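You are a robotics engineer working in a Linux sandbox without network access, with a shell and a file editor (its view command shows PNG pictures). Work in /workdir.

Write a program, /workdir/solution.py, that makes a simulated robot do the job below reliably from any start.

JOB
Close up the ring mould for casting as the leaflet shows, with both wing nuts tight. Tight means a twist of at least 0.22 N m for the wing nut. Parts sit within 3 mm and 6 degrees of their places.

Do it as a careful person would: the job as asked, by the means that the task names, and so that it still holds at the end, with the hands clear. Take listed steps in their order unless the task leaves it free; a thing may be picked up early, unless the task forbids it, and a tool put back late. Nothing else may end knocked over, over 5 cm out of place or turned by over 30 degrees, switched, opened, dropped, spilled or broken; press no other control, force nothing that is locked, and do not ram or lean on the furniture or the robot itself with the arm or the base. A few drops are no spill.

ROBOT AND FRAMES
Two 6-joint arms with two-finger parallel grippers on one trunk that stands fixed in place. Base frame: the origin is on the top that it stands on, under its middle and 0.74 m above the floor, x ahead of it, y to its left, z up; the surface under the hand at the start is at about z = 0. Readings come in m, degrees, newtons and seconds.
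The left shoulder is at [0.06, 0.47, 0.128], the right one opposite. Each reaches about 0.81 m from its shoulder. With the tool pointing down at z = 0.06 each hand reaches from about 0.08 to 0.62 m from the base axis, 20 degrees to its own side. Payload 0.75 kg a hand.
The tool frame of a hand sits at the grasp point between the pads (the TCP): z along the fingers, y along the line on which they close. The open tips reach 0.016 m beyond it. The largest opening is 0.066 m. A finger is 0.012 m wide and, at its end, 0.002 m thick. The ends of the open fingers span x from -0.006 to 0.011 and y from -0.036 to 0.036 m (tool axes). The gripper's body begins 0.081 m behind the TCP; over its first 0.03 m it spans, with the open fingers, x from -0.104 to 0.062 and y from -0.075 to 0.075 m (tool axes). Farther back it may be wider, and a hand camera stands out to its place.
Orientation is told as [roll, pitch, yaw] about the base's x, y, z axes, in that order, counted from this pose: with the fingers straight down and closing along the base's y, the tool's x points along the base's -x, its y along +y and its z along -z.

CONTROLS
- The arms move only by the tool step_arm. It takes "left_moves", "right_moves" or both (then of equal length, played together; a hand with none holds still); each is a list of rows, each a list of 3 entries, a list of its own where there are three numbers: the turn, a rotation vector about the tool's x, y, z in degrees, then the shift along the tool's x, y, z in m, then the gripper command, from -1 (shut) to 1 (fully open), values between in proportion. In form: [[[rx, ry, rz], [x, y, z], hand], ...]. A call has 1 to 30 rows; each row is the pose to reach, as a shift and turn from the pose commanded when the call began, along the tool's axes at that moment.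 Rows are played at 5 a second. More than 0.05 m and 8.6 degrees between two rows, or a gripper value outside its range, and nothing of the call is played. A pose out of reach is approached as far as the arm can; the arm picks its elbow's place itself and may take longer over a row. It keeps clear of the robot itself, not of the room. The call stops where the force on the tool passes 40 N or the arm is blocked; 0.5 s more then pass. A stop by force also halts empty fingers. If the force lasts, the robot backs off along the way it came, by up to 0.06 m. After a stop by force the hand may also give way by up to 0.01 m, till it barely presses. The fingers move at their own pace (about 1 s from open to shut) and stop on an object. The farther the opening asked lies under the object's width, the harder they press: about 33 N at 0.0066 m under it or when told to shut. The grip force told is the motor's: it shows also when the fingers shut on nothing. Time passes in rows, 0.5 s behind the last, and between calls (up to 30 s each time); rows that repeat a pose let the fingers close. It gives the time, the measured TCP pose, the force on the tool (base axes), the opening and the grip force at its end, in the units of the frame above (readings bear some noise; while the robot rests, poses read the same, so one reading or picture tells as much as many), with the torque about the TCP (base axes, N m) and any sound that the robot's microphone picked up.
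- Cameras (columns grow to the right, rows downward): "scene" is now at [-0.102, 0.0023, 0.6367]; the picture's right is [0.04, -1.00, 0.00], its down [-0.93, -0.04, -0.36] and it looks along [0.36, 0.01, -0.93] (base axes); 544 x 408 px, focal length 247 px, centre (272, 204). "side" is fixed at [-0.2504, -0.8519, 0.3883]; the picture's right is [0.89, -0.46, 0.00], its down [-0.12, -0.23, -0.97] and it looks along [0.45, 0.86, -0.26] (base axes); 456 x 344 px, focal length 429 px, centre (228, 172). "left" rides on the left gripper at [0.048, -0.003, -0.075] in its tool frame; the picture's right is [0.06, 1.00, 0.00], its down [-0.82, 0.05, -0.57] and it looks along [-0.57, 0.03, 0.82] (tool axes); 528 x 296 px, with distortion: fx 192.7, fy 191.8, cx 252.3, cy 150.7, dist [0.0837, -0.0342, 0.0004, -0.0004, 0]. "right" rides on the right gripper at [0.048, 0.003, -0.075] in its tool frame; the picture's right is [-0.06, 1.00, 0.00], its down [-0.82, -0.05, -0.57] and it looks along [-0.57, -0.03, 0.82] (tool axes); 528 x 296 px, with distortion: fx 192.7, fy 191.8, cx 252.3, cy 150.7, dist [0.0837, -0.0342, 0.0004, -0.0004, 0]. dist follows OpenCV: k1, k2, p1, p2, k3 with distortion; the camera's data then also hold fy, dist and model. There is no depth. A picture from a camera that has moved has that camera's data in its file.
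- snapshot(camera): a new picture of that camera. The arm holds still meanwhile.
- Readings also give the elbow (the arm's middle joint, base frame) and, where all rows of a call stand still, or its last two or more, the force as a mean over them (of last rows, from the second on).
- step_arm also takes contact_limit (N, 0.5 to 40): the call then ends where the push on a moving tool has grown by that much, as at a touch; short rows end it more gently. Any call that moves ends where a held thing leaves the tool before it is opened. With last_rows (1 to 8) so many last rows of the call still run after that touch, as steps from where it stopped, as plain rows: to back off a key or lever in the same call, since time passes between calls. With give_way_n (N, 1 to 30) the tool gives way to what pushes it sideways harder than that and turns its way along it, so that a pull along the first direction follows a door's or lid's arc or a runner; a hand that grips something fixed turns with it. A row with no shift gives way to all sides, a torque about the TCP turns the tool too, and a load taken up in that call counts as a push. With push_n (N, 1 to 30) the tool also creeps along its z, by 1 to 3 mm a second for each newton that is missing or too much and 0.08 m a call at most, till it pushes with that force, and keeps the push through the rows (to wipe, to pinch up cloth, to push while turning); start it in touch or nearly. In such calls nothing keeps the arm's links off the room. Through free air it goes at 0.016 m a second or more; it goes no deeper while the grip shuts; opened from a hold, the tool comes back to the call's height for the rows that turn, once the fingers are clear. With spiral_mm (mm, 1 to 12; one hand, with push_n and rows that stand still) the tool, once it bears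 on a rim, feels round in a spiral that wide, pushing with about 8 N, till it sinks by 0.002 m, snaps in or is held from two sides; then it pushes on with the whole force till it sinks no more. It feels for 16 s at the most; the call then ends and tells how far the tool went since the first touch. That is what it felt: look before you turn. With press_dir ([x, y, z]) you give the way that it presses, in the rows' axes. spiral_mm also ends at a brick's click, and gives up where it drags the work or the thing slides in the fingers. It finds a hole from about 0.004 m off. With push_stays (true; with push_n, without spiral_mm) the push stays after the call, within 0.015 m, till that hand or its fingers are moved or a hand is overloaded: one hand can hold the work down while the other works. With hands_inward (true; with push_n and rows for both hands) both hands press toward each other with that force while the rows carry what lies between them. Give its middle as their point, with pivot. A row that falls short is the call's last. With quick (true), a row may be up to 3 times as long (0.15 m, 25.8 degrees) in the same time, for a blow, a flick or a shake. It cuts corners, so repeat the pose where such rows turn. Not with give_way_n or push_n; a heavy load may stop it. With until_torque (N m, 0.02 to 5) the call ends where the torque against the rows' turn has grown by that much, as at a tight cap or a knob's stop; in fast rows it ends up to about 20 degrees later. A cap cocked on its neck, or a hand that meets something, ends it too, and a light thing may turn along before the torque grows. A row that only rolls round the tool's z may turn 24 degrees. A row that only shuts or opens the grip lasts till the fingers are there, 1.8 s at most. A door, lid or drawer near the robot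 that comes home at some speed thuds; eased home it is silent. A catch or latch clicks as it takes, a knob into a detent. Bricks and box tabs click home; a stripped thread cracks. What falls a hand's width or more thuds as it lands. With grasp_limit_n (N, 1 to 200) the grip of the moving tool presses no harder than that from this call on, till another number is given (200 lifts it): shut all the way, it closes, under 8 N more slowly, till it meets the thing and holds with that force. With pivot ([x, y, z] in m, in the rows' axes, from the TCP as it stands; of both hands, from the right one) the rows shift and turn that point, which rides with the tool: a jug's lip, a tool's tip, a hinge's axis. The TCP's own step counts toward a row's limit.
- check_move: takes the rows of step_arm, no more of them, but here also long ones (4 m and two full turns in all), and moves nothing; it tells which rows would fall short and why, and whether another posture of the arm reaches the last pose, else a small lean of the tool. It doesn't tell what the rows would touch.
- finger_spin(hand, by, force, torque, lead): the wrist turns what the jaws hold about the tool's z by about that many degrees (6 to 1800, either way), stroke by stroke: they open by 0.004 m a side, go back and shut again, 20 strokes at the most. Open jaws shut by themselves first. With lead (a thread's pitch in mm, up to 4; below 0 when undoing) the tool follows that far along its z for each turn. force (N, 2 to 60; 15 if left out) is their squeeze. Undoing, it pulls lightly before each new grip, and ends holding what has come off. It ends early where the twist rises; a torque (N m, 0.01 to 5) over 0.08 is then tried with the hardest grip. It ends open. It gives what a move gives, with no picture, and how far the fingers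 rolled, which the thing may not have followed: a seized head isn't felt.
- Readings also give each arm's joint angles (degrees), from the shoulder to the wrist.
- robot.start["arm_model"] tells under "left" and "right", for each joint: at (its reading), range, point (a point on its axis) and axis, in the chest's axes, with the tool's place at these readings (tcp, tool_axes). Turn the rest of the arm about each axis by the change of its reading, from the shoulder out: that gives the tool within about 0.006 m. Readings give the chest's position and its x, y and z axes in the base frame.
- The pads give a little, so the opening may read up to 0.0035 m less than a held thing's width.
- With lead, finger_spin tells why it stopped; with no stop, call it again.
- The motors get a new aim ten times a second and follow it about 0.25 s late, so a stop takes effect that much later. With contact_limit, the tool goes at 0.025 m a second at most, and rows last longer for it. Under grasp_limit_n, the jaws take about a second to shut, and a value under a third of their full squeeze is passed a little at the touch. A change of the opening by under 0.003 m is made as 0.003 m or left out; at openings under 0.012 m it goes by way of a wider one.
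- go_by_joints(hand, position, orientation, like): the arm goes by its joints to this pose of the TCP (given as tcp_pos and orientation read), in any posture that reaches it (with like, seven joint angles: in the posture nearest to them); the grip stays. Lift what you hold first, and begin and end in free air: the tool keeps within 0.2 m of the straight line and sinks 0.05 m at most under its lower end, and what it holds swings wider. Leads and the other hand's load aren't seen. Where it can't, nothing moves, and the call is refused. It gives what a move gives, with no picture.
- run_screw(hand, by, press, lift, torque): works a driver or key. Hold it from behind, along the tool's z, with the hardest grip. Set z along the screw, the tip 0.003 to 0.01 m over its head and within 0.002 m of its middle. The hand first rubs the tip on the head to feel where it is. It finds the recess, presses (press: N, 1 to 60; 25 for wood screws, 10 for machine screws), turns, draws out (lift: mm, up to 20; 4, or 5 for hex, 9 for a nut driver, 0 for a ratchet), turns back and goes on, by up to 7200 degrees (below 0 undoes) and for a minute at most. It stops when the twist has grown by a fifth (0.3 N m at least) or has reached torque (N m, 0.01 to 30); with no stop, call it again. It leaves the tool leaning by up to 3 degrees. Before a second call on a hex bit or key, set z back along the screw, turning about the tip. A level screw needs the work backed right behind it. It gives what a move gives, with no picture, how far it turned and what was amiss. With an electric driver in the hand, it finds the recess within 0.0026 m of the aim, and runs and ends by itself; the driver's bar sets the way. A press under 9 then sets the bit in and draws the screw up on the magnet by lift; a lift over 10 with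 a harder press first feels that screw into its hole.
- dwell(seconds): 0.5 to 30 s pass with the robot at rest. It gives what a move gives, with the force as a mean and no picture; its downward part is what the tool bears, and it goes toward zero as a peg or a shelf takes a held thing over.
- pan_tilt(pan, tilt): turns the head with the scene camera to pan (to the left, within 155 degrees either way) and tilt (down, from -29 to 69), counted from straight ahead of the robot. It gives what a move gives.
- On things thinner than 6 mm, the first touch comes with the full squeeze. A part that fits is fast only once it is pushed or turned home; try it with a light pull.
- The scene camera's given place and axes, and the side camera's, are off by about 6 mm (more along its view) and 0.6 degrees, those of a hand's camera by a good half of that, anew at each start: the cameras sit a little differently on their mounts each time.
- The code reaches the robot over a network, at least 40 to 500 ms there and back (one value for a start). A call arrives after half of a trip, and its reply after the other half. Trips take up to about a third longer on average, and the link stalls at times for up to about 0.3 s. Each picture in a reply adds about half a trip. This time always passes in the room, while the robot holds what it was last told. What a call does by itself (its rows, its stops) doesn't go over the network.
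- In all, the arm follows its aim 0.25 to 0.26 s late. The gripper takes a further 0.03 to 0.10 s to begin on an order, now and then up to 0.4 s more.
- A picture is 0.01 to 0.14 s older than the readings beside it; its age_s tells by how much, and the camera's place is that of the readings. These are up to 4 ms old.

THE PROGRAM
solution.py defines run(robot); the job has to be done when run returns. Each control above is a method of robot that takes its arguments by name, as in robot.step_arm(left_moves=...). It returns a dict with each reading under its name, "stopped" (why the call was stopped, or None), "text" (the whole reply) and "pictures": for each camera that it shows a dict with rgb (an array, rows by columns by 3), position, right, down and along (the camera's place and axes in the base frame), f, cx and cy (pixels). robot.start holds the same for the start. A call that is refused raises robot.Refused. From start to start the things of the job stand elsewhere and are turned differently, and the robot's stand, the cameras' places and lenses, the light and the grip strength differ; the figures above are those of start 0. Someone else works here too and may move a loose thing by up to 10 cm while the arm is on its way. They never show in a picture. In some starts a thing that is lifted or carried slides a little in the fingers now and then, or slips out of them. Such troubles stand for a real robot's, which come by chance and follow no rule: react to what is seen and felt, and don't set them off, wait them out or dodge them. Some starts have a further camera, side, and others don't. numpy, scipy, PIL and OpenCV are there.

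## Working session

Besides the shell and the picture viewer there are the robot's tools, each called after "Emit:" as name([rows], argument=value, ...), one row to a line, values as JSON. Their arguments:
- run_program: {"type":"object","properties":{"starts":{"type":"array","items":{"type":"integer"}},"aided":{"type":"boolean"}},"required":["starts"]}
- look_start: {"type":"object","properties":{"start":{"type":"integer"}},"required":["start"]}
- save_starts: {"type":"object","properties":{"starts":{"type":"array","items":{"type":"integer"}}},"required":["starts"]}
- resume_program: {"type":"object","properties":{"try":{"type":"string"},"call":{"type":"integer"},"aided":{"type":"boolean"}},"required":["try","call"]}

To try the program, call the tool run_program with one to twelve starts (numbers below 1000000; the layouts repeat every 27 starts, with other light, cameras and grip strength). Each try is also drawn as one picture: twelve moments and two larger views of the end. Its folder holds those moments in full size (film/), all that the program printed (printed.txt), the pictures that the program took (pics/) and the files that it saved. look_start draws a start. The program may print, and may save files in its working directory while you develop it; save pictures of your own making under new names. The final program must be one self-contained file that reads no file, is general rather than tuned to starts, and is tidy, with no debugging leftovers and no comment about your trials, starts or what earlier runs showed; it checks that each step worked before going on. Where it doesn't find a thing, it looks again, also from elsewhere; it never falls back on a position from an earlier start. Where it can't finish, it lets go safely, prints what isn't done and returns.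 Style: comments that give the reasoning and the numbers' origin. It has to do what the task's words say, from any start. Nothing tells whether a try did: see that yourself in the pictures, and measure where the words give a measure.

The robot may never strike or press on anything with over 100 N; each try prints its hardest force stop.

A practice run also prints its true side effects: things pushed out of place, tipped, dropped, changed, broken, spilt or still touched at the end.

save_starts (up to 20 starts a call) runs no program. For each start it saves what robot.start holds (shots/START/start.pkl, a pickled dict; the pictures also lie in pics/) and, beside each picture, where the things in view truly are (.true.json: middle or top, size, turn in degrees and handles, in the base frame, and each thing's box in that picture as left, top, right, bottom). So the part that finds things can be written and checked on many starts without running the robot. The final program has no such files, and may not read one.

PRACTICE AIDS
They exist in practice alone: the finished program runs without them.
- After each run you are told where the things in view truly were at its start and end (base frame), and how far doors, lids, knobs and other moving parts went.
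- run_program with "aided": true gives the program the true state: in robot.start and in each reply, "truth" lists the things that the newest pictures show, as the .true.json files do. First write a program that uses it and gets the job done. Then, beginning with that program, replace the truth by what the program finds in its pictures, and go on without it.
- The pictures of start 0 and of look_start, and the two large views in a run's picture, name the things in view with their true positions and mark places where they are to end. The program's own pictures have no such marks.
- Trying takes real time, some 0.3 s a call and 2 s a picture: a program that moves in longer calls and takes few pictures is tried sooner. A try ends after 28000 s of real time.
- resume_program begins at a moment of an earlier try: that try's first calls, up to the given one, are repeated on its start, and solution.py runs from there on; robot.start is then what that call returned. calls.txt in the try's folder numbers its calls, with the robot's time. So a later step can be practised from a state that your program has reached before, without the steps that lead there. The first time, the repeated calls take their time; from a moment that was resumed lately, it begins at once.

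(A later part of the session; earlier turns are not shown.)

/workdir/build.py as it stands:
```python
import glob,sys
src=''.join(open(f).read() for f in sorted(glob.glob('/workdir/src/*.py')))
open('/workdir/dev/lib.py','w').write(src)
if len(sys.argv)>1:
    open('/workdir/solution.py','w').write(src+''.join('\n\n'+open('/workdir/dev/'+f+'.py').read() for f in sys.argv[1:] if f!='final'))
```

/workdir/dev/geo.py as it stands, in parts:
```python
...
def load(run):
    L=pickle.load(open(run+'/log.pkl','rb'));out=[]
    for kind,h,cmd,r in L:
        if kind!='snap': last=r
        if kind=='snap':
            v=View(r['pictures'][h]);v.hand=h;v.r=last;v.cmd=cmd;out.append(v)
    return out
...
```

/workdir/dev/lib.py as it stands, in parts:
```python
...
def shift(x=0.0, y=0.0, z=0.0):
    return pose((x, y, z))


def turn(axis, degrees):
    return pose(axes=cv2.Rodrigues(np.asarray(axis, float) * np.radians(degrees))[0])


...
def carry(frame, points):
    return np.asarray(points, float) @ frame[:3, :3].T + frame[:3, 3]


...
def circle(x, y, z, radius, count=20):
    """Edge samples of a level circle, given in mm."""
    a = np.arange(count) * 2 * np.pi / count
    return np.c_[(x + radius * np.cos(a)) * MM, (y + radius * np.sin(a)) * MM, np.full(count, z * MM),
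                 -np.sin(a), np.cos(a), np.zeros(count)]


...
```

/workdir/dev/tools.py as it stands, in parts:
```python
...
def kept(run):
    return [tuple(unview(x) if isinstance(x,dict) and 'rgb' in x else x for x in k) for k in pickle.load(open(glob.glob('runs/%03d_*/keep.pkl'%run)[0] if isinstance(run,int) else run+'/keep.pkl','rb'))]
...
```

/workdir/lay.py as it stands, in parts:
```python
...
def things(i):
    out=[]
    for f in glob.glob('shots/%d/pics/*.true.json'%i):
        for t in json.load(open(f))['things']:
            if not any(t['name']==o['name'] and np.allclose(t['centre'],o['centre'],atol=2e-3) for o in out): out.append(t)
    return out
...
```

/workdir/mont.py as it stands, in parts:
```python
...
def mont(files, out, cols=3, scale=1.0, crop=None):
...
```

View /workdir/start0/pics/000_scene.png

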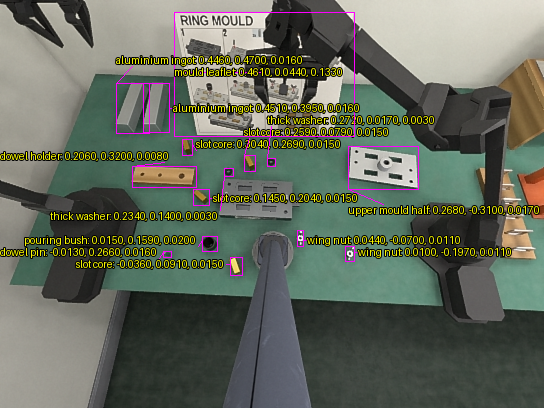

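```bash
cd /workdir && cat runs/012_start1/log.txt | head -150; ls runs/012_start1 runs/012_start1/film; cat lay.py mont.py; python3 -c "
import pickle
s=pickle.load(open('shots/0/start.pkl','rb'));print(s.keys());print(s['text'][:1500]);print(s['arm_model']['left'])"; cat shots/0/pics/*scene.true.json | head -c 2500
```

```text
[ 0.2  -0.    0.02] 0.08324754096799859 0.984251968503937
47.863922374767974
err [-0.3   0.1   0.53 -0.48  0.62 -1.12]
  mould [ -1.86  -3.96   6.49 -12.95  -8.3  -10.67] sd [ 2.5   2.66  3.03 20.58 15.74 13.37] 1.0 0.25
31.164984862633077
err [-0.01  0.03 -0.    0.31 -0.91 -0.1 ]
  mould [ 0.28  0.41  0.29  1.27  0.98 -1.07] sd [0.35 0.72 0.36 2.55 1.53 2.64] 0.99 0.23
37.94775368655209
err [ 0.24 -0.08 -0.37  0.54  0.1   0.67]
  mould [-0.01  0.03 -0.04 -0.2   0.08 -0.08] sd [0.25 0.44 0.18 0.77 0.62 0.72] 0.98 0.26
50.465724764534166
err [-0.16  0.15 -0.03  1.11  0.15 -1.52]
  mould [-0.02  0.   -0.02  0.18  0.1  -0.13] sd [0.2  0.3  0.17 0.46 0.49 0.49] 0.97 0.35
flaws [-0.62 -0.11 -0.02  3.25  0.38  4.73] [-0.01 -0.03 -0.43  1.57 -4.09  0.06] [ 0.01 -0.01  0.    0.02  0.01  0.01]
47.76695772325866
err [ 0.3   0.1  -0.03 -0.58  0.52 -1.12]
  mould [ 1.25  2.82  1.79  0.63 10.28 -3.13] sd [ 2.5   2.66  3.03 20.59 15.77 13.41] 0.94 0.39
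28.06141682045226
err [ 0.06 -0.2   0.13 -0.2  -0.09 -0.04]
  mould [ 0.14 -0.09 -0.13 -2.87 -0.82 -1.51] sd [0.38 0.74 0.37 2.14 1.48 2.57] 0.97 0.32
32.69386987528207
err [-0.12  0.28 -0.19  0.87 -0.1  -0.94]
  mould [ 0.    0.32 -0.03  0.68  0.11 -0.27] sd [0.28 0.43 0.18 0.78 0.62 0.73] 0.99 0.25
50.659490547384436
err [ 0.19  0.14  0.32  0.45 -0.71 -0.59]
  mould [ 0.22 -0.06 -0.01  0.26  0.29 -0.19] sd [0.21 0.3  0.16 0.44 0.48 0.46] 0.96 0.41
flaws [-0.28 -0.17 -0.14  1.49 -2.17  1.25] [-0.06  0.19 -0.19 -7.08 -3.85 -0.57] [-0.13 -0.02 -0.    0.03 -0.14 -0.03]
PLAN dowel pin -5.4 left 0.0 0 t 0.7
hover dowel pin left [-0.   -0.04  0.    0.46 -2.2  -0.18] 0.71 0.16
 at grasp [-0.12  0.06  0.07 -0.09 -0.2  -0.36]
 width 0.0087 22.7 moved [ 0.14  0.04 -0.01  0.01  0.5  -0.62]
  mould [ 0.19  0.08  0.07  0.51 -0.32 -0.19] sd [0.18 0.26 0.15 0.37 0.41 0.36] 1.0 0.22
 held [-0.2  -0.03 -0.   -0.01 -0.06  0.  ] 0.67 foot at [231.53  76.28  62.11]
   TRUTH dowel pin [231.  78.  78.] -180.0 0 [62. 94.]
 T (0, 0) above [ 0.33 -0.18  2.25] pushed [ 0.33  0.41 -3.73] [1.1 0.1 1.5]
 T (1, 0) above [0.98 0.41 1.76] pushed [ 0.46  0.26 -3.57] [ 0.3 -0.7  2.6]
 T (-1, 0) above [-1.44 -0.25  2.24] pushed [-0.01  0.17 -2.93] [1.2 0.6 2.6]
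 T (0, 1) above [-0.21  1.08  2.23] pushed [ 0.35  0.83 -2.83] [ 0.5 -0.2  2.4]
 T (0, -1) above [-0.26  0.24  2.09] pushed [ 0.69  0.13 -3.86] [-0.2  2.   2.6]
 T (2, 0) above [ 2.41 -0.66  3.08] pushed [ 2.63 -1.4  -0.19] [-1.3  3.7  8.6]
   spiral stopped in row 3 (left hand): it sank and bears again, or is held from two sides; the commanded pose is now the measured one 8.3 [-3.17  0.82 -6.51] [ 0.1 -1.8 -0.1] []
   TRUTH dowel pin [230.  80.  37.] 179.0 19 [20. 54.]
 held [-0.1  -3.03  0.    1.09  0.09  0.36] 0.33 foot at [228.06  78.97  37.32]
   TRUTH dowel pin [229.  80.  57.] 179.0 19 [40. 74.]
 T (0, -2) above [ 0.23 -1.87  1.82] pushed [ 0.14 -2.07 -2.84] [ 0.8 -1.4  1.7]
 T (-2, 2) above [-1.53  2.55  2.17] pushed [-1.68  2.3  -3.84] [-0.3 -0.9  1.7]
 T (0, 0) above [-0.17  0.37  2.54] pushed [ 0.18 -0.33 -3.75] [ 0.5 -1.4  1.5]
 seated [ -1.35  -1.15 -10.03] [-3.   4.  13.2]
   TRUTH dowel pin [229.  77.  37.] 178.0 32 [21. 54.]
   TRUTH dowel pin [222.  79.  29.] -91.0 90 [23. 35.]
PLAN dowel pin -6.5 left 1.0 0 t 1.1
hover dowel pin left [ 0.02 -0.06  0.01 -0.04 -2.61 -0.14] 0.83 0.31
 at grasp [-0.01  0.09  0.2  -0.5   0.54 -0.44]
 width 0.0088 21.2 moved [ 0.   -0.   -0.    1.01  0.2  -0.5 ]
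  mould [ 0.   -0.14  0.01 -0.11  0.1   0.24] sd [0.17 0.25 0.14 0.7  0.38 0.39] 0.98 0.14
 held [-0.1  -1.21  0.03  0.18  0.02 -0.08] 1.0 foot at [159.45 -80.48  60.53]
   TRUTH dowel pin [159. -79.  76.] 156.0 0 [60. 92.]
 T (0, 0) above [-0.67  0.71  1.92] pushed [ 0.11  0.44 -5.  ] [-0.1  0.1  1.5]
 T (1, 0) above [2.39 0.14 1.36] pushed [ 2.67 -1.09  0.04] [-1.   2.7  6.4]
   spiral stopped in row 3 (left hand): it sank and bears again, or is held from two sides; the commanded pose is now the measured one 7.9 [  0.77   2.49 -11.51] [-0.6  2.3 -3.4] []
   TRUTH dowel pin [159. -77.  31.] 154.0 10 [14. 48.]
 held [ 0.16 -1.21 -0.04 -0.22 -0.01 -0.6 ] 0.58 foot at [159.98 -78.02  31.62]
   TRUTH dowel pin [160. -77.  50.] 154.0 10 [33. 67.]
 T (-1, 0) above [-0.77 -0.06  1.88] pushed [-0.2  -0.52 -3.01] [0.1 0.1 3.6]
 T (0, 1) above [-0.78  1.07  2.43] pushed [-0.37  0.73 -3.26] [-0.7  0.6  4.6]
 T (0, -1) above [ 0.3  -0.11  1.81] pushed [ 0.47 -1.89 -3.33] [ 0.6 -1.6  7.7]
 T (2, 0) above [ 2.35 -0.2   2.24] pushed [ 2.26  0.35 -3.54] [0.7 0.7 3.8]
 T (0, -2) above [ 0.12 -1.58  2.34] pushed [ 0.39 -2.26 -3.26] [ 0.4 -0.3  4.4]
 T (-2, 2) above [-2.85  2.26  1.88] pushed [-1.68  1.16 -3.1 ] [-0.4  1.3  1.5]
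 T (0, 0) above [ 0.38 -0.14  2.73] pushed [-0.45 -0.24 -3.63] [0.  0.  5.6]
 seated [-0.57 -4.58 -4.88] [-0.7  2.1 12. ]
   TRUTH dowel pin [158. -84.  40.] 155.0 1 [24. 56.]
   TRUTH dowel pin [165. -68.  29.] 180.0 90 [22. 36.]
PLAN slot core -5.6 left 0.0 0 t 0.9
hover slot core left [ 0.03 -0.    0.3  -0.25 -2.11 -0.11] 0.89 0.3
 at grasp [-0.11  0.11  0.1   0.17 -0.74  1.01]
 width 0.0155 22.0 moved [-0.11 -0.07 -0.5  -0.31 -0.12 -1.38]
  mould [-0.01  0.03 -0.03 -0.02 -0.21 -0.01] sd [0.16 0.22 0.14 0.29 0.3  0.3 ] 0.99 0.22
 held [ 0.63  0.44  0.84 -0.42 -0.31  0.33] 0.94 foot at [221.96  33.3   58.61]
   TRUTH slot core [222.  35.  74.] 89.0 0 [60. 89.]
 T (0, 0) above [-0.13  0.13 -2.49] pushed [ 0.22 -0.05 -6.3 ] [-0.2  0.2  0.7]
 T (1, 0) above [ 1.3  -0.29  0.12] pushed [ 0.95 -0.38 -5.59] [-0.5  0.5  2.6]
 T (-1, 0) above [-0.68 -0.65 -0.01] pushed [ 0.03  0.11 -6.31] [ 1.5 -0.7  0.4]
 T (0, 1) above [ 0.18  1.35 -0.91] pushed [ 0.55  0.72 -6.1 ] [ 0.  -1.5  1.4]
 T (0, -1) above [-0.17 -0.15 -1.53] pushed [-0.1   0.03 -5.73] [0.6 1.4 2.7]
 T (2, 0) above [ 2.47 -0.24 -0.98] pushed [ 2.46 -0.83 -3.16] [0.5 2.4 8.1]
   spiral stopped in row 3 (left hand): it sank and bears again, or is held from two sides; the commanded pose is now the measured one 7.0 [  0.12   0.4  -12.78] [ 0.3 -1.6  4.8] []
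   TRUTH slot core [224.  35.  27.] 90.0 0 [12. 41.]
 held [ 0.61  0.48  0.84 -0.38 -0.28  0.29] 0.92 foot at [222.8   35.25  30.16]
   TRUTH slot core [223.  37.  46.] 90.0 1 [31. 61.]
 T (0, -2) above [-0.24 -1.61 -0.2 ] pushed [ 0.28 -2.9  -3.97] [ 0.  -0.1  9.2]
   spiral stopped in row 3 (left hand): it sank and bears again, or is held from two sides; the commanded pose is now the measured one 6.4 [  0.5   -0.14 -10.07] [ 1.3 -0.7  2.6] []
   TRUTH slot core [224.  34.  31.] 90.0 16 [12. 51.]
 held [-2.34 -2.69  1.7  -1.    0.47 -1.28] 0.54 foot at [224.21  33.31  33.26]
   TRUTH slot core [224.  35.  49.] 90.0 15 [30. 68.]
 T (-2, 2) above [-2.23  2.18  0.69] pushed [-1.26 -0.07 -1.72] [ 0.  -0.7  8.2]
   spiral stopped in row 3 (left hand): it sank and bears again, or is held from two sides; the commanded pose is now the measured one 14.6 [  0.14  -0.76 -16.87] [ 1.6 -3.3  4.9] []
   TRUTH slot core [224.  35.  27.] 90.0 0 [12. 41.]
 held [ 0.26 -0.29  0.94 -0.32 -0.16 -2.85] 0.94 foot at [223.84  33.18  28.2 ]
   TRUTH slot core [224.  36.  45.] 90.0 0 [30. 59.]
 T (0, 0) above [-0.03 -0.51 -0.09] pushed [-0.27 -0.5  -6.41] [-0.2 -0.2  1. ]
 seated [  0.27  -0.39 -15.52] [-0.2 -1.1  0.9]
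   TRUTH slot core [224.  35.  28.] 90.0 0 [13. 42.]
   TRUTH slot core [224.  35.  27.] 90.0 0 [12. 41.]
PLAN slot core -5.3 left 0.0 0 t 0.9
hover slot core left [-0.01 -0.09 -0.14  0.1  -1.99 -0.24] 0.89 0.38
 at grasp [-0.12 -0.07 -0.07  0.24 -0.14  0.31]
 width 0.0155 21.5 moved [ 0.16  0.12 -0.   -0.19  0.51 -0.73]
  mould [ 0.13 -0.11  0.01  0.09  0.01  0.04] sd [0.16 0.22 0.14 0.31 0.33 0.32] 1.0 0.13
 held [ 0.82  0.01  0.12 -0.09 -0.24 -0.06] 0.8 foot at [167.8   32.8   59.72]
   TRUTH slot core [168.  35.  75.] 90.0 0 [60. 89.]
 T (0, 0) above [ 0.09  0.43 -0.48] pushed [ 0.21 -0.17 -6.37] [0.7 0.1 1.1]
 seated [  0.41  -0.61 -12.87] [-0.3  2.3 11.7]
   TRUTH slot core [168.  35.  27.] 90.0 0 [12. 41.]
   TRUTH slot core [168.  35.  27.] 90.0 0 [12. 41.]
PLAN slot core -5.3 left 0.0 1 t 1.1
hover slot core left [-0.   -0.05 -0.14 -0.34 -2.93  0.18] 0.74 0.29
 at grasp [ 0.16 -0.01 -0.08  0.25  0.16  0.28]
 width 0.0155 21.9 moved [ 0.   -0.01 -0.1   0.51  0.7  -0.71]
  mould [ 0.03 -0.01 -0.02  0.14  0.08  0.02] sd [0.15 0.21 0.14 0.3  0.3  0.33] 1.0 0.2
 held [ 0.39  0.27  0.14  0.04 -0.06  0.63] 0.81 foot at [168.93 -36.4   59.06]
   TRUTH slot core [169. -34.  75.] -90.0 0 [60. 89.]
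 T (0, 0) above [ 0.91  1.99 -1.39] pushed [ 1.1   1.63 -3.38] [-2.3  7.5  6.2]
   spiral stopped in row 3 (left hand): it sank and bears again, or is held from two sides; the commanded pose is now the measured one 4.1 [  0.17  -1.75 -12.22] [-1.3  3.7 -0.8] []
   TRUTH slot core [168. -36.  28.] -90.0 3 [12. 43.]
 seated [  0.11  -1.35 -12.74] [-0.7  2.7  9.3]
   TRUTH slot core [168. -36.  27.] -90.0 2 [12. 42.]
   TRUTH slot core [168. -35.  27.] -90.0 0 [12. 41.]
PLAN slot core -5.4 left 0.0 0 t 1.2
hover slot core left [-0.01 -0.08 -0.08 -0.15 -2.19 -0.21] 0.85 0.33
 at grasp [ 0.27  0.04 -0.11  0.09  0.36  0.06]
 width 0.0155 22.0 moved [-0.09 -0.04 -0.    0.19  0.19 -0.49]
  mould [-0.02 -0.03 -0.02  0.19  0.1  -0.16] sd [0.15 0.2  0.14 0.29 0.33 0.32] 1.0 0.17
 held [ 0.68  0.42  0.24 -0.15 -0.22  0.17] 0.77 foot at [223.22 -36.94  57.6 ]
   TRUTH slot core [223. -35.  73.] 90.0 0 [58. 88.]
 T (0, 0) above [ 0.29 -0.18 -0.05] pushed [ 0.43 -0.32 -7.97] [ 1.2 -1.1  0. ]
 seated [  0.3   -0.21 -12.77] [ 0.2 -1.3 12.5]
   TRUTH slot core [224. -35.  27.] 90.0 0 [12. 41.]
   TRUTH slot core [224. -35.  27.] 90.0 0 [12. 41.]
PLAN upper half -5.1 right 0.0 0 t 0.1
hover upper half right [-0.02 -0.08  0.44 -0.12 -1.9  -0.37] 0.94 0.34
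 at grasp [ 0.37  0.31 -0.09 -0.27  0.97  0.12]
 width 0.0359 21.7 moved [-0.29 -0.29 -0.11  0.35 -0.87 -0.36]
resync [-0.89  0.16  0.01 -3.   -2.04 -6.13]
  mould [0. 0. 0. 0. 0. 0.] sd [0.17 0.25 0.15 0.42 0.33 0.36] 0.0 -1.0
 held [-0.06 -0.61  0.04 -0.83  0.    0.38] 0.97 foot at [195.21  -0.78  58.81]
   TRUTH upper mould half [195.   1.  77.] 90.0 0 [59. 94.]
 T (0, 0) above [-0.    0.45 22.57] pushed [ 0.21 -0.37 16.45] [-0.7  0.3 -3.5]
 T (1, 0) above [ 1.6   0.63 21.81] pushed [ 1.6  -0.48 15.79] [ 0.2  0.5 -2.4]
 T (-1, 0) above [-0.46 -0.13 22.54] pushed [-0.19 -0.14 15.95] [ 1.   1.1 -3.4]
runs/012_start1:
calls.txt
film
film.png
keep.pkl
log.pkl
log.txt
pics
printed.txt
solution.py

runs/012_start1/film:
00_0s.png
01_38s.png
02_72s.png
03_122s.png
04_184s.png
05_260s.png
06_357s.png
07_461s.png
08_600s.png
09_747s.png
10_874s.png
11_1026s.png
import json,glob,pickle,numpy as np
def things(i):
    out=[]
    for f in glob.glob('shots/%d/pics/*.true.json'%i):
        for t in json.load(open(f))['things']:
            if not any(t['name']==o['name'] and np.allclose(t['centre'],o['centre'],atol=2e-3) for o in out): out.append(t)
    return out
if __name__=='__main__':
  names={}
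  for i in range(27):
    T=things(i); d=pickle.load(open('shots/%d/start.pkl'%i,'rb'))
    for t in T: names.setdefault(t['name'],[]).append((i,t))
    print(i,d['head pan, tilt'],d['chest position'],d['pictures']['scene']['f'],d['pictures']['left']['f'],d['pictures']['right']['f'],d['left_tcp_pos'],d['right_tcp_pos'],list(d['pictures']))
  for n,L in names.items():
    C=np.array([t['centre'] for _,t in L])
    print(n,len(L),C.min(0),C.max(0),{tuple(t['size']) for _,t in L},{t['tilt'] for _,t in L}, {k for _,t in L for k in t})
import sys, cv2, numpy as np
def mont(files, out, cols=3, scale=1.0, crop=None):
    ims=[]
    for f in files:
        im=cv2.imread(f) if isinstance(f,str) else f
        if crop: im=im[crop[1]:crop[3],crop[0]:crop[2]]
        im=cv2.resize(im,None,fx=scale,fy=scale,interpolation=cv2.INTER_CUBIC)
        if isinstance(f,str): cv2.putText(im,f[-28:],(3,12),0,0.4,(0,255,255),1)
        ims.append(im)
    h=max(i.shape[0] for i in ims); w=max(i.shape[1] for i in ims)
    rows=(len(ims)+cols-1)//cols
    M=np.zeros((rows*h,cols*w,3),np.uint8)
    for k,im in enumerate(ims):
        M[k//cols*h:k//cols*h+im.shape[0],k%cols*w:k%cols*w+im.shape[1]]=im
    cv2.imwrite(out,M)
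if __name__=='__main__':
    mont(sys.argv[4:],sys.argv[1],int(sys.argv[2]),float(sys.argv[3]))
dict_keys(['stopped', 'text', 't', 'left_tcp_pos', 'left_orientation', 'left_contact_force', 'left_torque', 'left_grip_width', 'left_gripper_force', 'left_joint angles', 'left_elbow', 'right_tcp_pos', 'right_orientation', 'right_contact_force', 'right_torque', 'right_grip_width', 'right_gripper_force', 'right_joint angles', 'right_elbow', 'chest position', 'chest axes', 'head pan, tilt', 'pictures', 'arm_model'])
t: 0.0
left_tcp_pos: [0.3806, 0.4392, 0.2836]
left_orientation: [0.0, 0.8, 0.0]
left_contact_force: [-0.6, -0.3, -0.3]
left_torque: [0.02, -0.02, 0.01]
left_grip_width: 0.066
left_gripper_force: 0.2
left_joint angles: [5.4, -5.7, 0.0, 86.0, 0.1, 100.6, 5.3]
left_elbow: [0.089, 0.4671, 0.4321]
right_tcp_pos: [0.289, -0.0131, 0.2262]
right_orientation: [-0.9, 0.5, 0.2]
right_contact_force: [1.0, -0.2, 0.4]
right_torque: [-0.02, -0.01, -0.01]
right_grip_width: 0.066
right_gripper_force: 0.1
right_joint angles: [63.4, 37.8, 0.0, 33.3, 0.1, 110.0, 63.2]
right_elbow: [0.163, -0.2641, 0.329]
chest position: [-0.0001, 0.0, 0.1281]
chest axes: [[1.0, -0.0002, 0.0], [0.0002, 1.0, 0.0], [0.0, 0.0, 1.0]]
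head pan, tilt: [2.2, 68.8]
{'at': [5.38, -5.75, 0.0, 86.01, 0.12, 100.62, 5.32], 'range': [[-175.0, 175.0], [-104.0, 70.0], [0.0, 0.0], [2.0, 178.0], [-175.0, 175.0], [-105.0, 126.0], [-175.0, 175.0]], 'point': [[0.06, 0.47, -0.048], [0.06, 0.47, 0.0], [0.06, 0.47, 0.0], [0.0891, 0.4673, 0.3045], [0.2853, 0.4488, 0.3383], [0.3835, 0.4396, 0.3552], [0.3818, 0.4395, 0.2505]], 'axis': [[0.0, 0.0, -1.0], [0.0937, 0.9956, 0.0], [0.0, 0.0, 0.0], [0.0937, 0.9956, 0.0], [-0.9813, 0.0924, -0.1692], [0.0941, 0.9956, -0.0021], [0.0155, 0.0007, 0.9999]], 'slides': [False, False, False, False, False, False, False], 'tcp': [0.3804, 0.4394, 0.1555], 'tool_axes': [[-0.9999, 0.0007, 0.0147], [0.0007, 1.0, -0.0007], [-0.0147, -0.0007, -0.9999]]}
{"time_s": 0.0, "things": [{"name": "dowel pin", "centre": [-0.013, 0.266, 0.016], "size": [0.01, 0.01, 0.032], "yaw": 22.0, "tilt": 0, "foot_top_z": [0.0, 0.032], "box": [163, 251, 171, 257]}, {"name": "slot core", "centre": [0.145, 0.204, 0.015], "size": [0.038, 0.016, 0.029], "yaw": -128.0, "tilt": 0, "foot_top_z": [0.0, 0.029], "box": [193, 189, 209, 205]}, {"name": "slot core", "centre": [0.304, 0.269, 0.015], "size": [0.038, 0.016, 0.029], "yaw": 22.0, "tilt": 0, "foot_top_z": [0.0, 0.029], "box": [182, 139, 192, 155]}, {"name": "slot core", "centre": [-0.036, 0.091, 0.015], "size": [0.038, 0.016, 0.029], "yaw": -155.0, "tilt": 0, "foot_top_z": [0.0, 0.029], "box": [230, 257, 242, 275]}, {"name": "slot core", "centre": [0.259, 0.079, 0.015], "size": [0.038, 0.016, 0.029], "yaw": -152.0, "tilt": 0, "foot_top_z": [0.0, 0.029], "box": [244, 155, 255, 171]}, {"name": "upper mould half", "centre": [0.268, -0.31, 0.017], "size": [0.192, 0.106, 0.034], "yaw": -97.0, "tilt": 0, "foot_top_z": [0.0, 0.034], "box": [348, 146, 418, 189]}, {"name": "pouring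 bush", "centre": [0.015, 0.159, 0.02], "size": [0.032, 0.032, 0.04], "yaw": 144.0, "tilt": 0, "foot_top_z": [0.0, 0.04], "box": [202, 236, 217, 251]}, {"name": "thick washer", "centre": [0.272, 0.017, 0.003], "size": [0.024, 0.024, 0.005], "yaw": -21.0, "tilt": 0, "foot_top_z": [0.0, 0.005], "box": [267, 158, 275, 166]}, {"name": "thick washer", "centre": [0.234, 0.14, 0.003], "size": [0.024, 0.024, 0.005], "yaw": -63.0, "tilt": 0, "foot_top_z": [0.0, 0.005], "box": [224, 168, 233, 176]}, {"name": "wing nut", "centre": [0.01, -0.197, 0.011], "size": [0.041, 0.018, 0.021], "yaw": -24.0, "tilt": 0, "foot_top_z": [0.0, 0.021], "box": [345, 246, 354, 261]}, {"name": "wing nut", "centre": [0.044, -0.07, 0.011], "size": [0.041, 0.018, 0.021], "yaw": 178.0, "tilt": 0, "foot_top_z": [0.0, 0.021], "box": [297, 230, 303, 246]}, {"name": "mould leaflet", "centre": [0.461, 0.044, 0.133], "size": [0.42, 0.193, 0.265], "yaw": -87.0, "tilt": 0, "foot_top_z": [0.0, 0.265], "box": [174, 12, 354, 136]}, {"name": "aluminium ingot", "centre": [0.446, 0.47, 0.016], "size": [0.18, 0.052, 0.032], "yaw": -2.0, "tilt": 0, "foot_top_z": [0.0, 0.032], "box": [116, 83, 149, 133]}, {"name": "aluminium ingot", "centre": [0.451, 0.395, 0.016], "size": [0.18, 0.052, 0.032], "yaw": 3.0, "tilt": 0, "foot_top_z": [0.0, 0.032], "box": [143, 83, 169, 132]}, {"name": "dowel holder", "centre": [0.206, 0.32, 0.008], "size": [0.17, 0.05, 0.016], "yaw
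```

```bash
cd /workdir && tail -n +150 runs/012_start1/log.txt | cut -c1-260; tail -5 runs/012_start1/printed.txt; head -30 runs/012_start1/calls.txt | cut -c1-200
```

```text
 T (-1, 0) above [-0.46 -0.13 22.54] pushed [-0.19 -0.14 15.95] [ 1.   1.1 -3.4]
 T (0, 1) above [-0.44  1.46 21.49] pushed [-0.1   1.24 16.99] [-0.4 -0.4 -3.4]
 T (0, -1) above [-0.33 -0.69 24.07] pushed [-0.22 -0.62 16.18] [ 0.   0.1 -2.8]
 T (2, 0) above [ 1.63  0.05 22.98] pushed [ 1.5  -0.31 15.78] [ 0.  -1.2 -3.5]
 T (0, -2) above [ 0.81 -1.33 24.75] pushed [-0.24 -0.55 15.57] [ 0.4  2.  -1.7]
 T (-2, 2) above [-3.12  2.67 25.17] pushed [-2.45  3.96 23.25] [-1.4 -2.2 10.6]
   spiral stopped in row 3 (right hand): it sank and bears again, or is held from two sides; the commanded pose is now the measured one 12.1 [-0.97  0.93 13.84] [0.3 3.5 0.6] []
   TRUTH upper mould half [194.   1.  59.] 89.0 5 [34. 84.]
 held [ 0.09  4.95  1.92  0.47 -0.   -2.05] 0.97 foot at [193.93  -1.62  53.37]
   TRUTH upper mould half [193.   1.  71.] 88.0 5 [46. 97.]
 T (0, 0) above [-0.38 -0.37 20.86] pushed [-0.58  0.23 16.34] [ 0.  -0.4 -0.8]
 seated [-0.27  2.12 14.19] [-3.3 -9.1 23. ]
   TRUTH upper mould half [195.   2.  59.] 88.0 5 [35. 84.]
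   TRUTH upper mould half [196.   0.  51.] 90.0 1 [33. 68.]
PLAN pouring bush -4.9 left 0.0 0 t 0.3
hover pouring bush left [-0.02  0.11 -0.01 -0.18 -1.7  -0.52] 0.93 0.28
 at grasp [ 0.11  0.08 -0.2   0.61  0.4   0.04]
 width 0.0309 22.2 moved [-0.   -0.1   0.1  -0.    0.08 -0.28]
  upper [0.51 0.14 0.49 0.43 2.5  4.42] 0.54
 held [ 0.28 -0.35  0.    0.18 -0.13 -0.48] 0.97 foot at [196.83  -2.25  68.99]
   TRUTH pouring bush [197.  -1.  89.] 166.0 0 [ 69. 110.]
 T (0, 0) above [-0.48  0.32 33.41] pushed [ 0.21  0.61 30.8 ] [ 0.5 -0.9  0.7]
 T (1, 0) above [-2.35 -0.89 36.04] pushed [-1.26 -1.54 35.81] [-0.9  1.2  9.4]
   spiral stopped in row 3 (left hand): it sank and bears again, or is held from two sides; the commanded pose is now the measured one 8.7 [ 2.61 -1.04 26.88] [-1.3  2.4  0.1] []
   TRUTH pouring bush [199.  -2.  74.] 167.0 3 [53. 95.]
 held [ 0.57 -3.    0.01 -1.   -0.29 -2.28] 1.0 foot at [197.8   -3.29  71.99]
   TRUTH pouring bush [199.  -2.  93.] 167.0 4 [ 72. 114.]
 T (-1, 0) above [-1.13 -0.84 40.79] pushed [ 5.18 -0.73 36.6 ] [ 2.6 -1.6  9.8]
   spiral None 16.9 [ 7.04 -0.9  29.77] [ 0.5 17.4 10. ] []
   TRUTH pouring bush [203.  -2.  81.] 168.0 24 [ 55. 107.]
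 held [ 0.96 -5.21  0.01 -0.14 -0.13 -3.16] 0.57 foot at [185.6  -13.05  70.25]
   TRUTH pouring bush [186. -12.  94.] 167.0 22 [ 68. 119.]
 T (0, 1) above [ 1.74 -1.87 36.13] pushed [ 1.24 -1.39 35.16] [ 1.7 -4.8 10.7]
   spiral stopped in row 3 (left hand): it sank and bears again, or is held from two sides; the commanded pose is now the measured one 7.1 [ 7.56 -0.14 29.62] [-0.7  1.3  0.2] []
   TRUTH pouring bush [203.  -1.  82.] 166.0 30 [ 55. 108.]
 held [-0.06 -6.01  0.01  0.34  0.39 -1.51] 0.42 foot at [203.4   -1.14  72.27]
   TRUTH pouring bush [203.   1.  98.] 166.0 30 [ 72. 125.]
 T (0, -1) above [ 1.27 -1.1  35.36] pushed [ 2.34 -2.   35.11] [ 1.  -1.6 10.2]
   spiral stopped in row 3 (left hand): it sank and bears again, or is held from two sides; the commanded pose is now the measured one 9.7 [ 7.31 -0.58 29.72] [-0.3  2.4 -0.1] []
   TRUTH pouring bush [203.  -1.  83.] 163.0 47 [ 55. 111.]
 held [ 0.27 -0.56  0.    0.95 -0.53  0.03] 0.34 foot at [203.94  -0.71  70.34]
   TRUTH pouring bush [203.   0. 100.] 163.0 47 [ 72. 127.]
 T (2, 0) above [ 1.97  0.53 36.19] pushed [ 2.92 -0.72 32.63] [ 1.6 -1.9  7.3]
   spiral None 16.9 [ 6.19 -2.71 25.61] [ 4.3 -5.2  8.9] []
   TRUTH pouring bush [202.  -3.  81.] 130.0 79 [ 59. 104.]
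 held [-0.21  1.65 -0.    0.02  0.16 -0.77] 0.29 foot at [192.07  -2.43  59.68]
   TRUTH pouring bush [192.  -1.  91.] 132.0 80 [ 69. 113.]
 T (0, -2) above [ 0.13 -1.96 36.82] pushed [ 0.26 -2.01 30.36] [ 0.  -0.6  0.5]
 T (-2, 2) above [-2.74  1.44 36.34] pushed [-2.56  2.17 30.32] [-0.6  0.   2.3]
 T (0, 0) above [ 0.29  0.75 33.23] pushed [ 0.2   0.94 29.68] [-0.8  1.6  0. ]
 seated [ 3.97 -2.49 24.48] [ 2.5 -5.4 10.8]
   TRUTH pouring bush [200.  -3.  82.] 109.0 86 [ 61. 102.]
   TRUTH pouring bush [201.  -3.  82.] 106.0 87 [ 62. 102.]
PLAN washer -7.5 right 0.0 1 t 1.0
hover washer right [-0.01  0.05  0.02 -0.79 -1.44  0.55] 0.83 0.31
 at grasp [-0.02 -0.05  0.23 -0.47  1.44  0.53]
 width 0.023 22.5 moved [-0.04 -0.1   0.19  0.01 -1.32 -1.02]
  upper [ 0.16 -0.35  0.25 -0.83 -0.78  2.82] 0.75
 held [ 0.31 -1.56 -0.   -0.19  0.08 -0.16] 0.61 foot at [195.98 -81.52  60.56]
   TRUTH thick washer [196. -79.  62.] 45.0 0 [60. 65.]
 T (0, 0) above [ 0.08 -0.14 26.08] pushed [ 0.37  0.61 23.77] [-0.9 -2.5  6.3]
   spiral stopped in row 3 (right hand): it sank and bears again, or is held from two sides; the commanded pose is now the measured one 6.4 [ 0.3   0.37 19.28] [-0.5  0.1  5.1] []
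   TRUTH thick washer [196. -78.  46.] 46.0 3 [42. 49.]
 held [ 0.64 -1.3  -0.    0.01  0.1   0.16] 0.54 foot at [196.26 -80.47  63.55]
   TRUTH thick washer [196. -78.  66.] 46.0 4 [63. 69.]
 T (1, 0) above [ 0.59 -0.16 26.96] pushed [ 0.36  0.42 21.25] [-0.9  1.   1.5]
 T (-1, 0) above [-0.3   0.35 26.34] pushed [-0.83 -0.12 20.73] [0.6 0.  2.7]
 T (0, 1) above [-0.11 -0.39 25.02] pushed [ 0.45  0.16 19.6 ] [1.3 0.6 4.9]
 T (0, -1) above [-0.46 -1.7  26.49] pushed [ 0.26  0.07 20.79] [0.3 0.9 2.3]
 T (2, 0) above [ 1.23 -0.15 26.2 ] pushed [ 0.64 -0.14 20.2 ] [-0.9  0.5  3.2]
 T (0, -2) above [-0.11 -1.54 26.64] pushed [-0.17 -0.89 20.81] [-0.3  2.4  2.5]
 T (-2, 2) above [-1.92  1.87 25.89] pushed [-1.51  2.88 24.78] [-0.3 -0.6  8.8]
   spiral None 16.9 [-3.09  8.   20.12] [ 2.3 -3.2  9.8] []
   TRUTH thick washer [193. -71.  51.] 44.0 8 [46. 56.]
 held [ 1.22 -2.46 -0.01 -0.96 -0.07 -1.8 ] 0.54 foot at [186.1  -72.17  58.73]
   TRUTH thick washer [185. -71.  64.] 45.0 9 [59. 69.]
 T (0, 0) above [ 0.97 -0.25 26.95] pushed [-0.22  0.58 20.93] [1.2 1.  1.4]
 seated [ 0.35  1.62 19.09] [-2.2 -4.4 21.9]
   TRUTH thick washer [196. -77.  50.] 45.0 8 [45. 55.]
   TRUTH thick washer [196. -80.  45.] 45.0 6 [40. 49.]
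PLAN washer -11.2 left 1.0 0 t 0.6
hover washer left [ 0.   -0.03  0.    0.44 -2.19 -0.26] 1.0 0.17
 at grasp [ 0.03  0.1   0.08 -0.03 -0.68  0.62]
 width 0.0224 21.9 moved [-0.19  0.11  0.12  0.02 -0.38 -0.09]
  upper [ 0.12  0.17 -0.76  1.38  2.44  0.93] 0.48
 held [-0.27  0.83 -0.07 -0.86 -0.1   0.97] 0.86 foot at [194.4   77.74  59.09]
   TRUTH thick washer [194.  79.  63.] -15.0 0 [60. 65.]
 T (0, 0) above [ 0.35  0.58 25.31] pushed [ 0.27 -0.46 21.8 ] [0.2 1.1 3.8]
 T (1, 0) above [ 1.58 -0.44 26.64] pushed [ 1.36 -0.45 22.16] [-0.1  1.2  4.7]
 T (-1, 0) above [-1.41 -0.32 26.57] pushed [-0.32 -1.02 24.44] [-1.6  2.1  9.3]
   spiral None 16.8 [-2.44  2.67 19.13] [ 7.8 -7.3  8.5] []
   TRUTH thick washer [195.  80.  48.] -14.0 17 [41. 55.]
 held [ 0.22  0.52  0.06  1.52 -0.04  1.84] 0.68 foot at [182.74  85.11  51.26]
   TRUTH thick washer [183.  86.  57.] -14.0 12 [52. 63.]
 T (0, 1) above [ 0.88  1.35 26.65] pushed [ 0.99  0.43 23.08] [-0.6  3.1  7.8]
   spiral stopped in row 3 (left hand): it sank and bears again, or is held from two sides; the commanded pose is now the measured one 14.7 [-1.51  0.69 18.59] [-1.5  0.3  6.3] []
   TRUTH thick washer [196.  78.  48.] -15.0 1 [46. 51.]
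 held [-0.45 -1.44 -0.12  1.65 -0.05  0.15] 0.85 foot at [195.67  77.16  62.63]
   TRUTH thick washer [196.  78.  68.] -15.0 1 [65. 70.]
 T (0, -1) above [ 0.77 -1.56 27.47] pushed [ 0.44 -1.07 21.97] [0.1 0.1 2.3]
 T (2, 0) above [ 2.07 -0.14 25.54] pushed [ 1.76 -0.58 21.98] [-0.2  0.2  3.8]
 T (0, -2) above [ 0.23 -2.49 26.57] pushed [ 0.43 -2.4  21.79] [-0.1 -0.6  3.7]
 T (-2, 2) above [-1.68  2.67 26.1 ] pushed [-1.83  1.19 21.26] [ 0.  -0.3  5.4]
 T (0, 0) above [-0.06 -0.4  26.2 ] pushed [ 0.44 -0.95 21.85] [-0.4 -0.6  3.8]
 seated [ 2.37 -5.51 20.91] [-2.4  2.7 19.6]
   TRUTH thick washer [200.  72.  51.] -15.0 3 [48. 54.]
   TRUTH thick washer [200.  71.  50.] -15.0 8 [45. 55.]
1 1.2 s go_by_joints
2 5.0 s step_arm
3 5.9 s go_by_joints
4 8.4 s step_arm
5 8.6 s snapshot
6 11.8 s step_arm
7 14.5 s step_arm
8 14.7 s snapshot
9 19.2 s step_arm
10 19.4 s snapshot
11 24.2 s step_arm
12 24.4 s snapshot
13 28.3 s step_arm
14 32.0 s step_arm
15 32.2 s snapshot
16 34.0 s step_arm
17 37.9 s step_arm
18 40.8 s step_arm
19 43.5 s step_arm
20 43.6 s snapshot
21 48.5 s step_arm
22 48.7 s snapshot
23 53.7 s step_arm
24 53.9 s snapshot
25 57.9 s step_arm
26 61.4 s step_arm
27 61.5 s snapshot
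28 63.3 s step_arm
29 67.1 s step_arm
30 71.1 s step_arm
```

View /workdir/runs/012_start1/film.png

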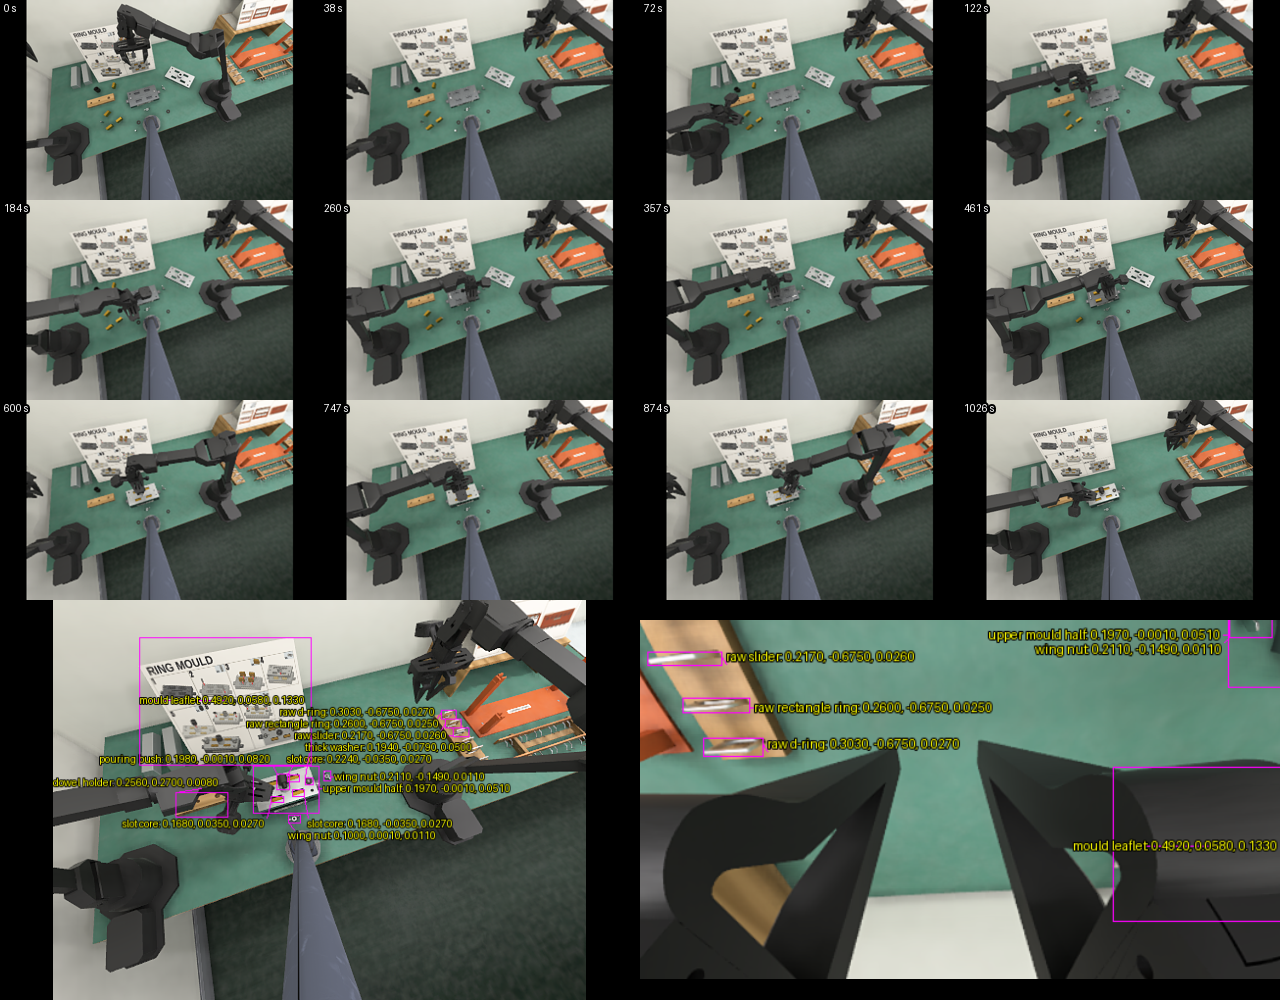

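```bash
cd /workdir && cat > dev/t19.py <<'E'
from tools import *
from lay import things
im=np.full((700,1300,3),255,np.uint8)
P=lambda x,y:(int(650-y*1100),int(570-x*1100))
col={'dowel pin':(255,0,0),'slot core':(0,160,220),'upper mould half':(150,150,150),'pouring bush':(0,0,0),'thick washer':(0,160,0),'wing nut':(0,0,255)}
for c,r in(((0,0),.05),((.06,.47),.102),((.06,-.47),.102)): cv2.circle(im,P(*c),int(r*1100),(0,0,0),1)
for i in range(27):
    T=things(i)
    for t in T:
        c=t['centre']
        if t['name'] in col and t['name']!='upper mould half': cv2.circle(im,P(*c[:2]),4,col[t['name']],-1)
        elif t['name'] in('mould leaflet','aluminium ingot','dowel holder','upper mould half'):
            f=shift(*c)@turn(Z,t['yaw']);q=carry(f,np.array([[-1,-1,0],[1,-1,0],[1,1,0],[-1,1,0]])*t['size']/2)
            cv2.polylines(im,[np.array([P(*p[:2]) for p in q])],True,(200,200,200),1)
    H=[t for t in T if t['name']=='dowel holder']
    print(i,[(t['name'][:3],t['foot_top_z'][0],t['tilt']) for t in T if t['name'] in col and (abs(t['foot_top_z'][0])>0.001 or t['tilt'])],{n[:9]:sum(t['name']==n for t in T) for n in col}.values(),[(h['yaw']) for h in H],[t['yaw'] for t in T if t['name'] in('mould leaflet','aluminium ingot','upper mould half')])
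cv2.imwrite('v/a.png',im)
E
python3 dev/t19.py
```

```text
0 [] dict_values([1, 4, 1, 1, 2, 2]) [-90.0] [-97.0, -87.0, -2.0, 3.0]
1 [] dict_values([1, 4, 1, 1, 2, 2]) [-90.0] [41.0, -92.0, -2.0, 3.0]
2 [] dict_values([2, 4, 1, 1, 2, 2]) [-90.0] [-72.0, -86.0, 3.0]
3 [] dict_values([2, 4, 1, 1, 2, 2]) [-90.0] [24.0, -2.0, 3.0]
4 [('pou', 0.0, 90)] dict_values([2, 4, 1, 1, 2, 2]) [-84.0] [-69.0, -89.0, 3.0, -2.0]
5 [] dict_values([1, 4, 1, 1, 2, 2]) [-90.0] [119.0, -91.0, 3.0, -2.0]
6 [] dict_values([1, 4, 1, 1, 2, 2]) [-90.0] [-96.0, -89.0, 3.0, -2.0]
7 [('dow', -0.001, 90), ('pou', -0.001, 6)] dict_values([1, 4, 1, 1, 2, 2]) [-79.0] [109.0, -94.0, 3.0, -2.0]
8 [] dict_values([1, 4, 1, 1, 2, 2]) [-90.0] [-92.0, -98.0, 3.0]
9 [] dict_values([2, 4, 1, 1, 2, 2]) [-90.0] [-126.0, -87.0, 3.0, -2.0]
10 [] dict_values([0, 4, 1, 1, 2, 2]) [-90.0] [74.0, -86.0, 3.0, -2.0]
11 [] dict_values([2, 4, 1, 1, 2, 2]) [-90.0] [164.0, -83.0, 3.0]
12 [] dict_values([2, 4, 1, 1, 2, 2]) [-90.0] [-17.0, -98.0, 3.0, -2.0]
13 [] dict_values([2, 4, 1, 1, 2, 2]) [] [152.0, -2.0, 3.0]
14 [] dict_values([1, 4, 1, 1, 2, 2]) [-90.0] [-88.0, -88.0, 3.0, -2.0]
15 [] dict_values([2, 4, 1, 1, 2, 2]) [-90.0] [-58.0, -91.0, 3.0, -2.0]
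16 [] dict_values([2, 4, 1, 1, 2, 2]) [-90.0] [115.0, -94.0, 3.0, -2.0]
17 [] dict_values([2, 4, 1, 1, 2, 2]) [-90.0] [47.0, -92.0, 3.0, -2.0]
18 [] dict_values([2, 4, 1, 1, 2, 2]) [-90.0] [-63.0, -91.0, 3.0, -2.0]
19 [] dict_values([1, 4, 1, 1, 2, 2]) [-90.0] [-97.0, -86.0, 3.0, -2.0]
20 [('pou', -0.006, 90)] dict_values([2, 4, 1, 1, 2, 2]) [-114.0] [102.0, -90.0]
21 [('pou', -0.007, 90)] dict_values([2, 4, 1, 1, 2, 2]) [-84.0] [3.0, -91.0, -2.0, 3.0]
22 [] dict_values([2, 4, 1, 1, 2, 2]) [-90.0] [139.0, -91.0, 3.0, -2.0]
23 [] dict_values([2, 4, 1, 1, 2, 2]) [] [12.0, -2.0, 3.0]
24 [] dict_values([2, 4, 1, 1, 2, 2]) [-90.0] [-42.0, -88.0]
25 [] dict_values([2, 4, 1, 1, 2, 2]) [-90.0] [-23.0, -90.0, 3.0]
26 [] dict_values([1, 4, 1, 1, 2, 2]) [-90.0] [103.0, 3.0]
```

View /workdir/v/a.png

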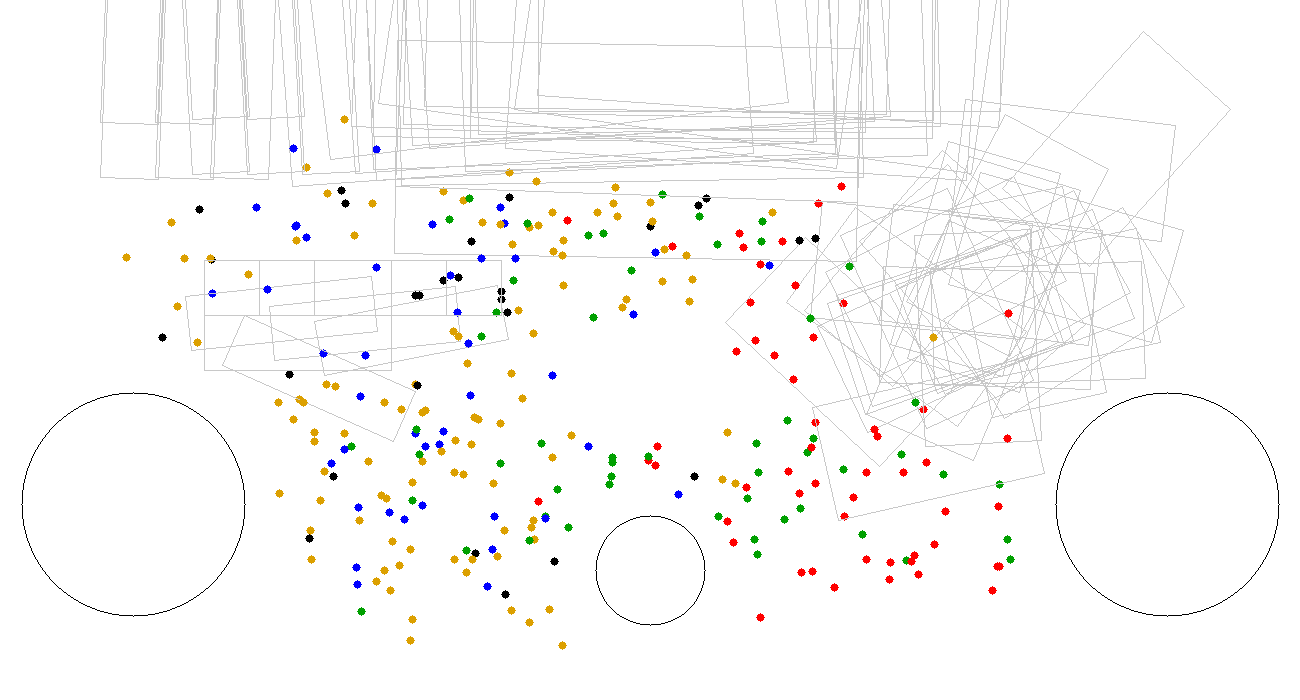

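```bash
cd /workdir && python3 build.py && cat > dev/t20.py <<'E'
from tools import *
K=kept(12)
ims=[]
for k in K[:8]:
    v=k[1];im=v.rgb[...,::-1].astype(np.uint8).copy()
    c,_=cv2.findContours(v.blind.astype(np.uint8),cv2.RETR_LIST,cv2.CHAIN_APPROX_SIMPLE);cv2.drawContours(im,c,-1,(0,0,255),1);ims.append(im)
mont(ims[:6],'v/a.png',2,1.3)
E
python3 dev/t20.py
```

```text
(no output)
```

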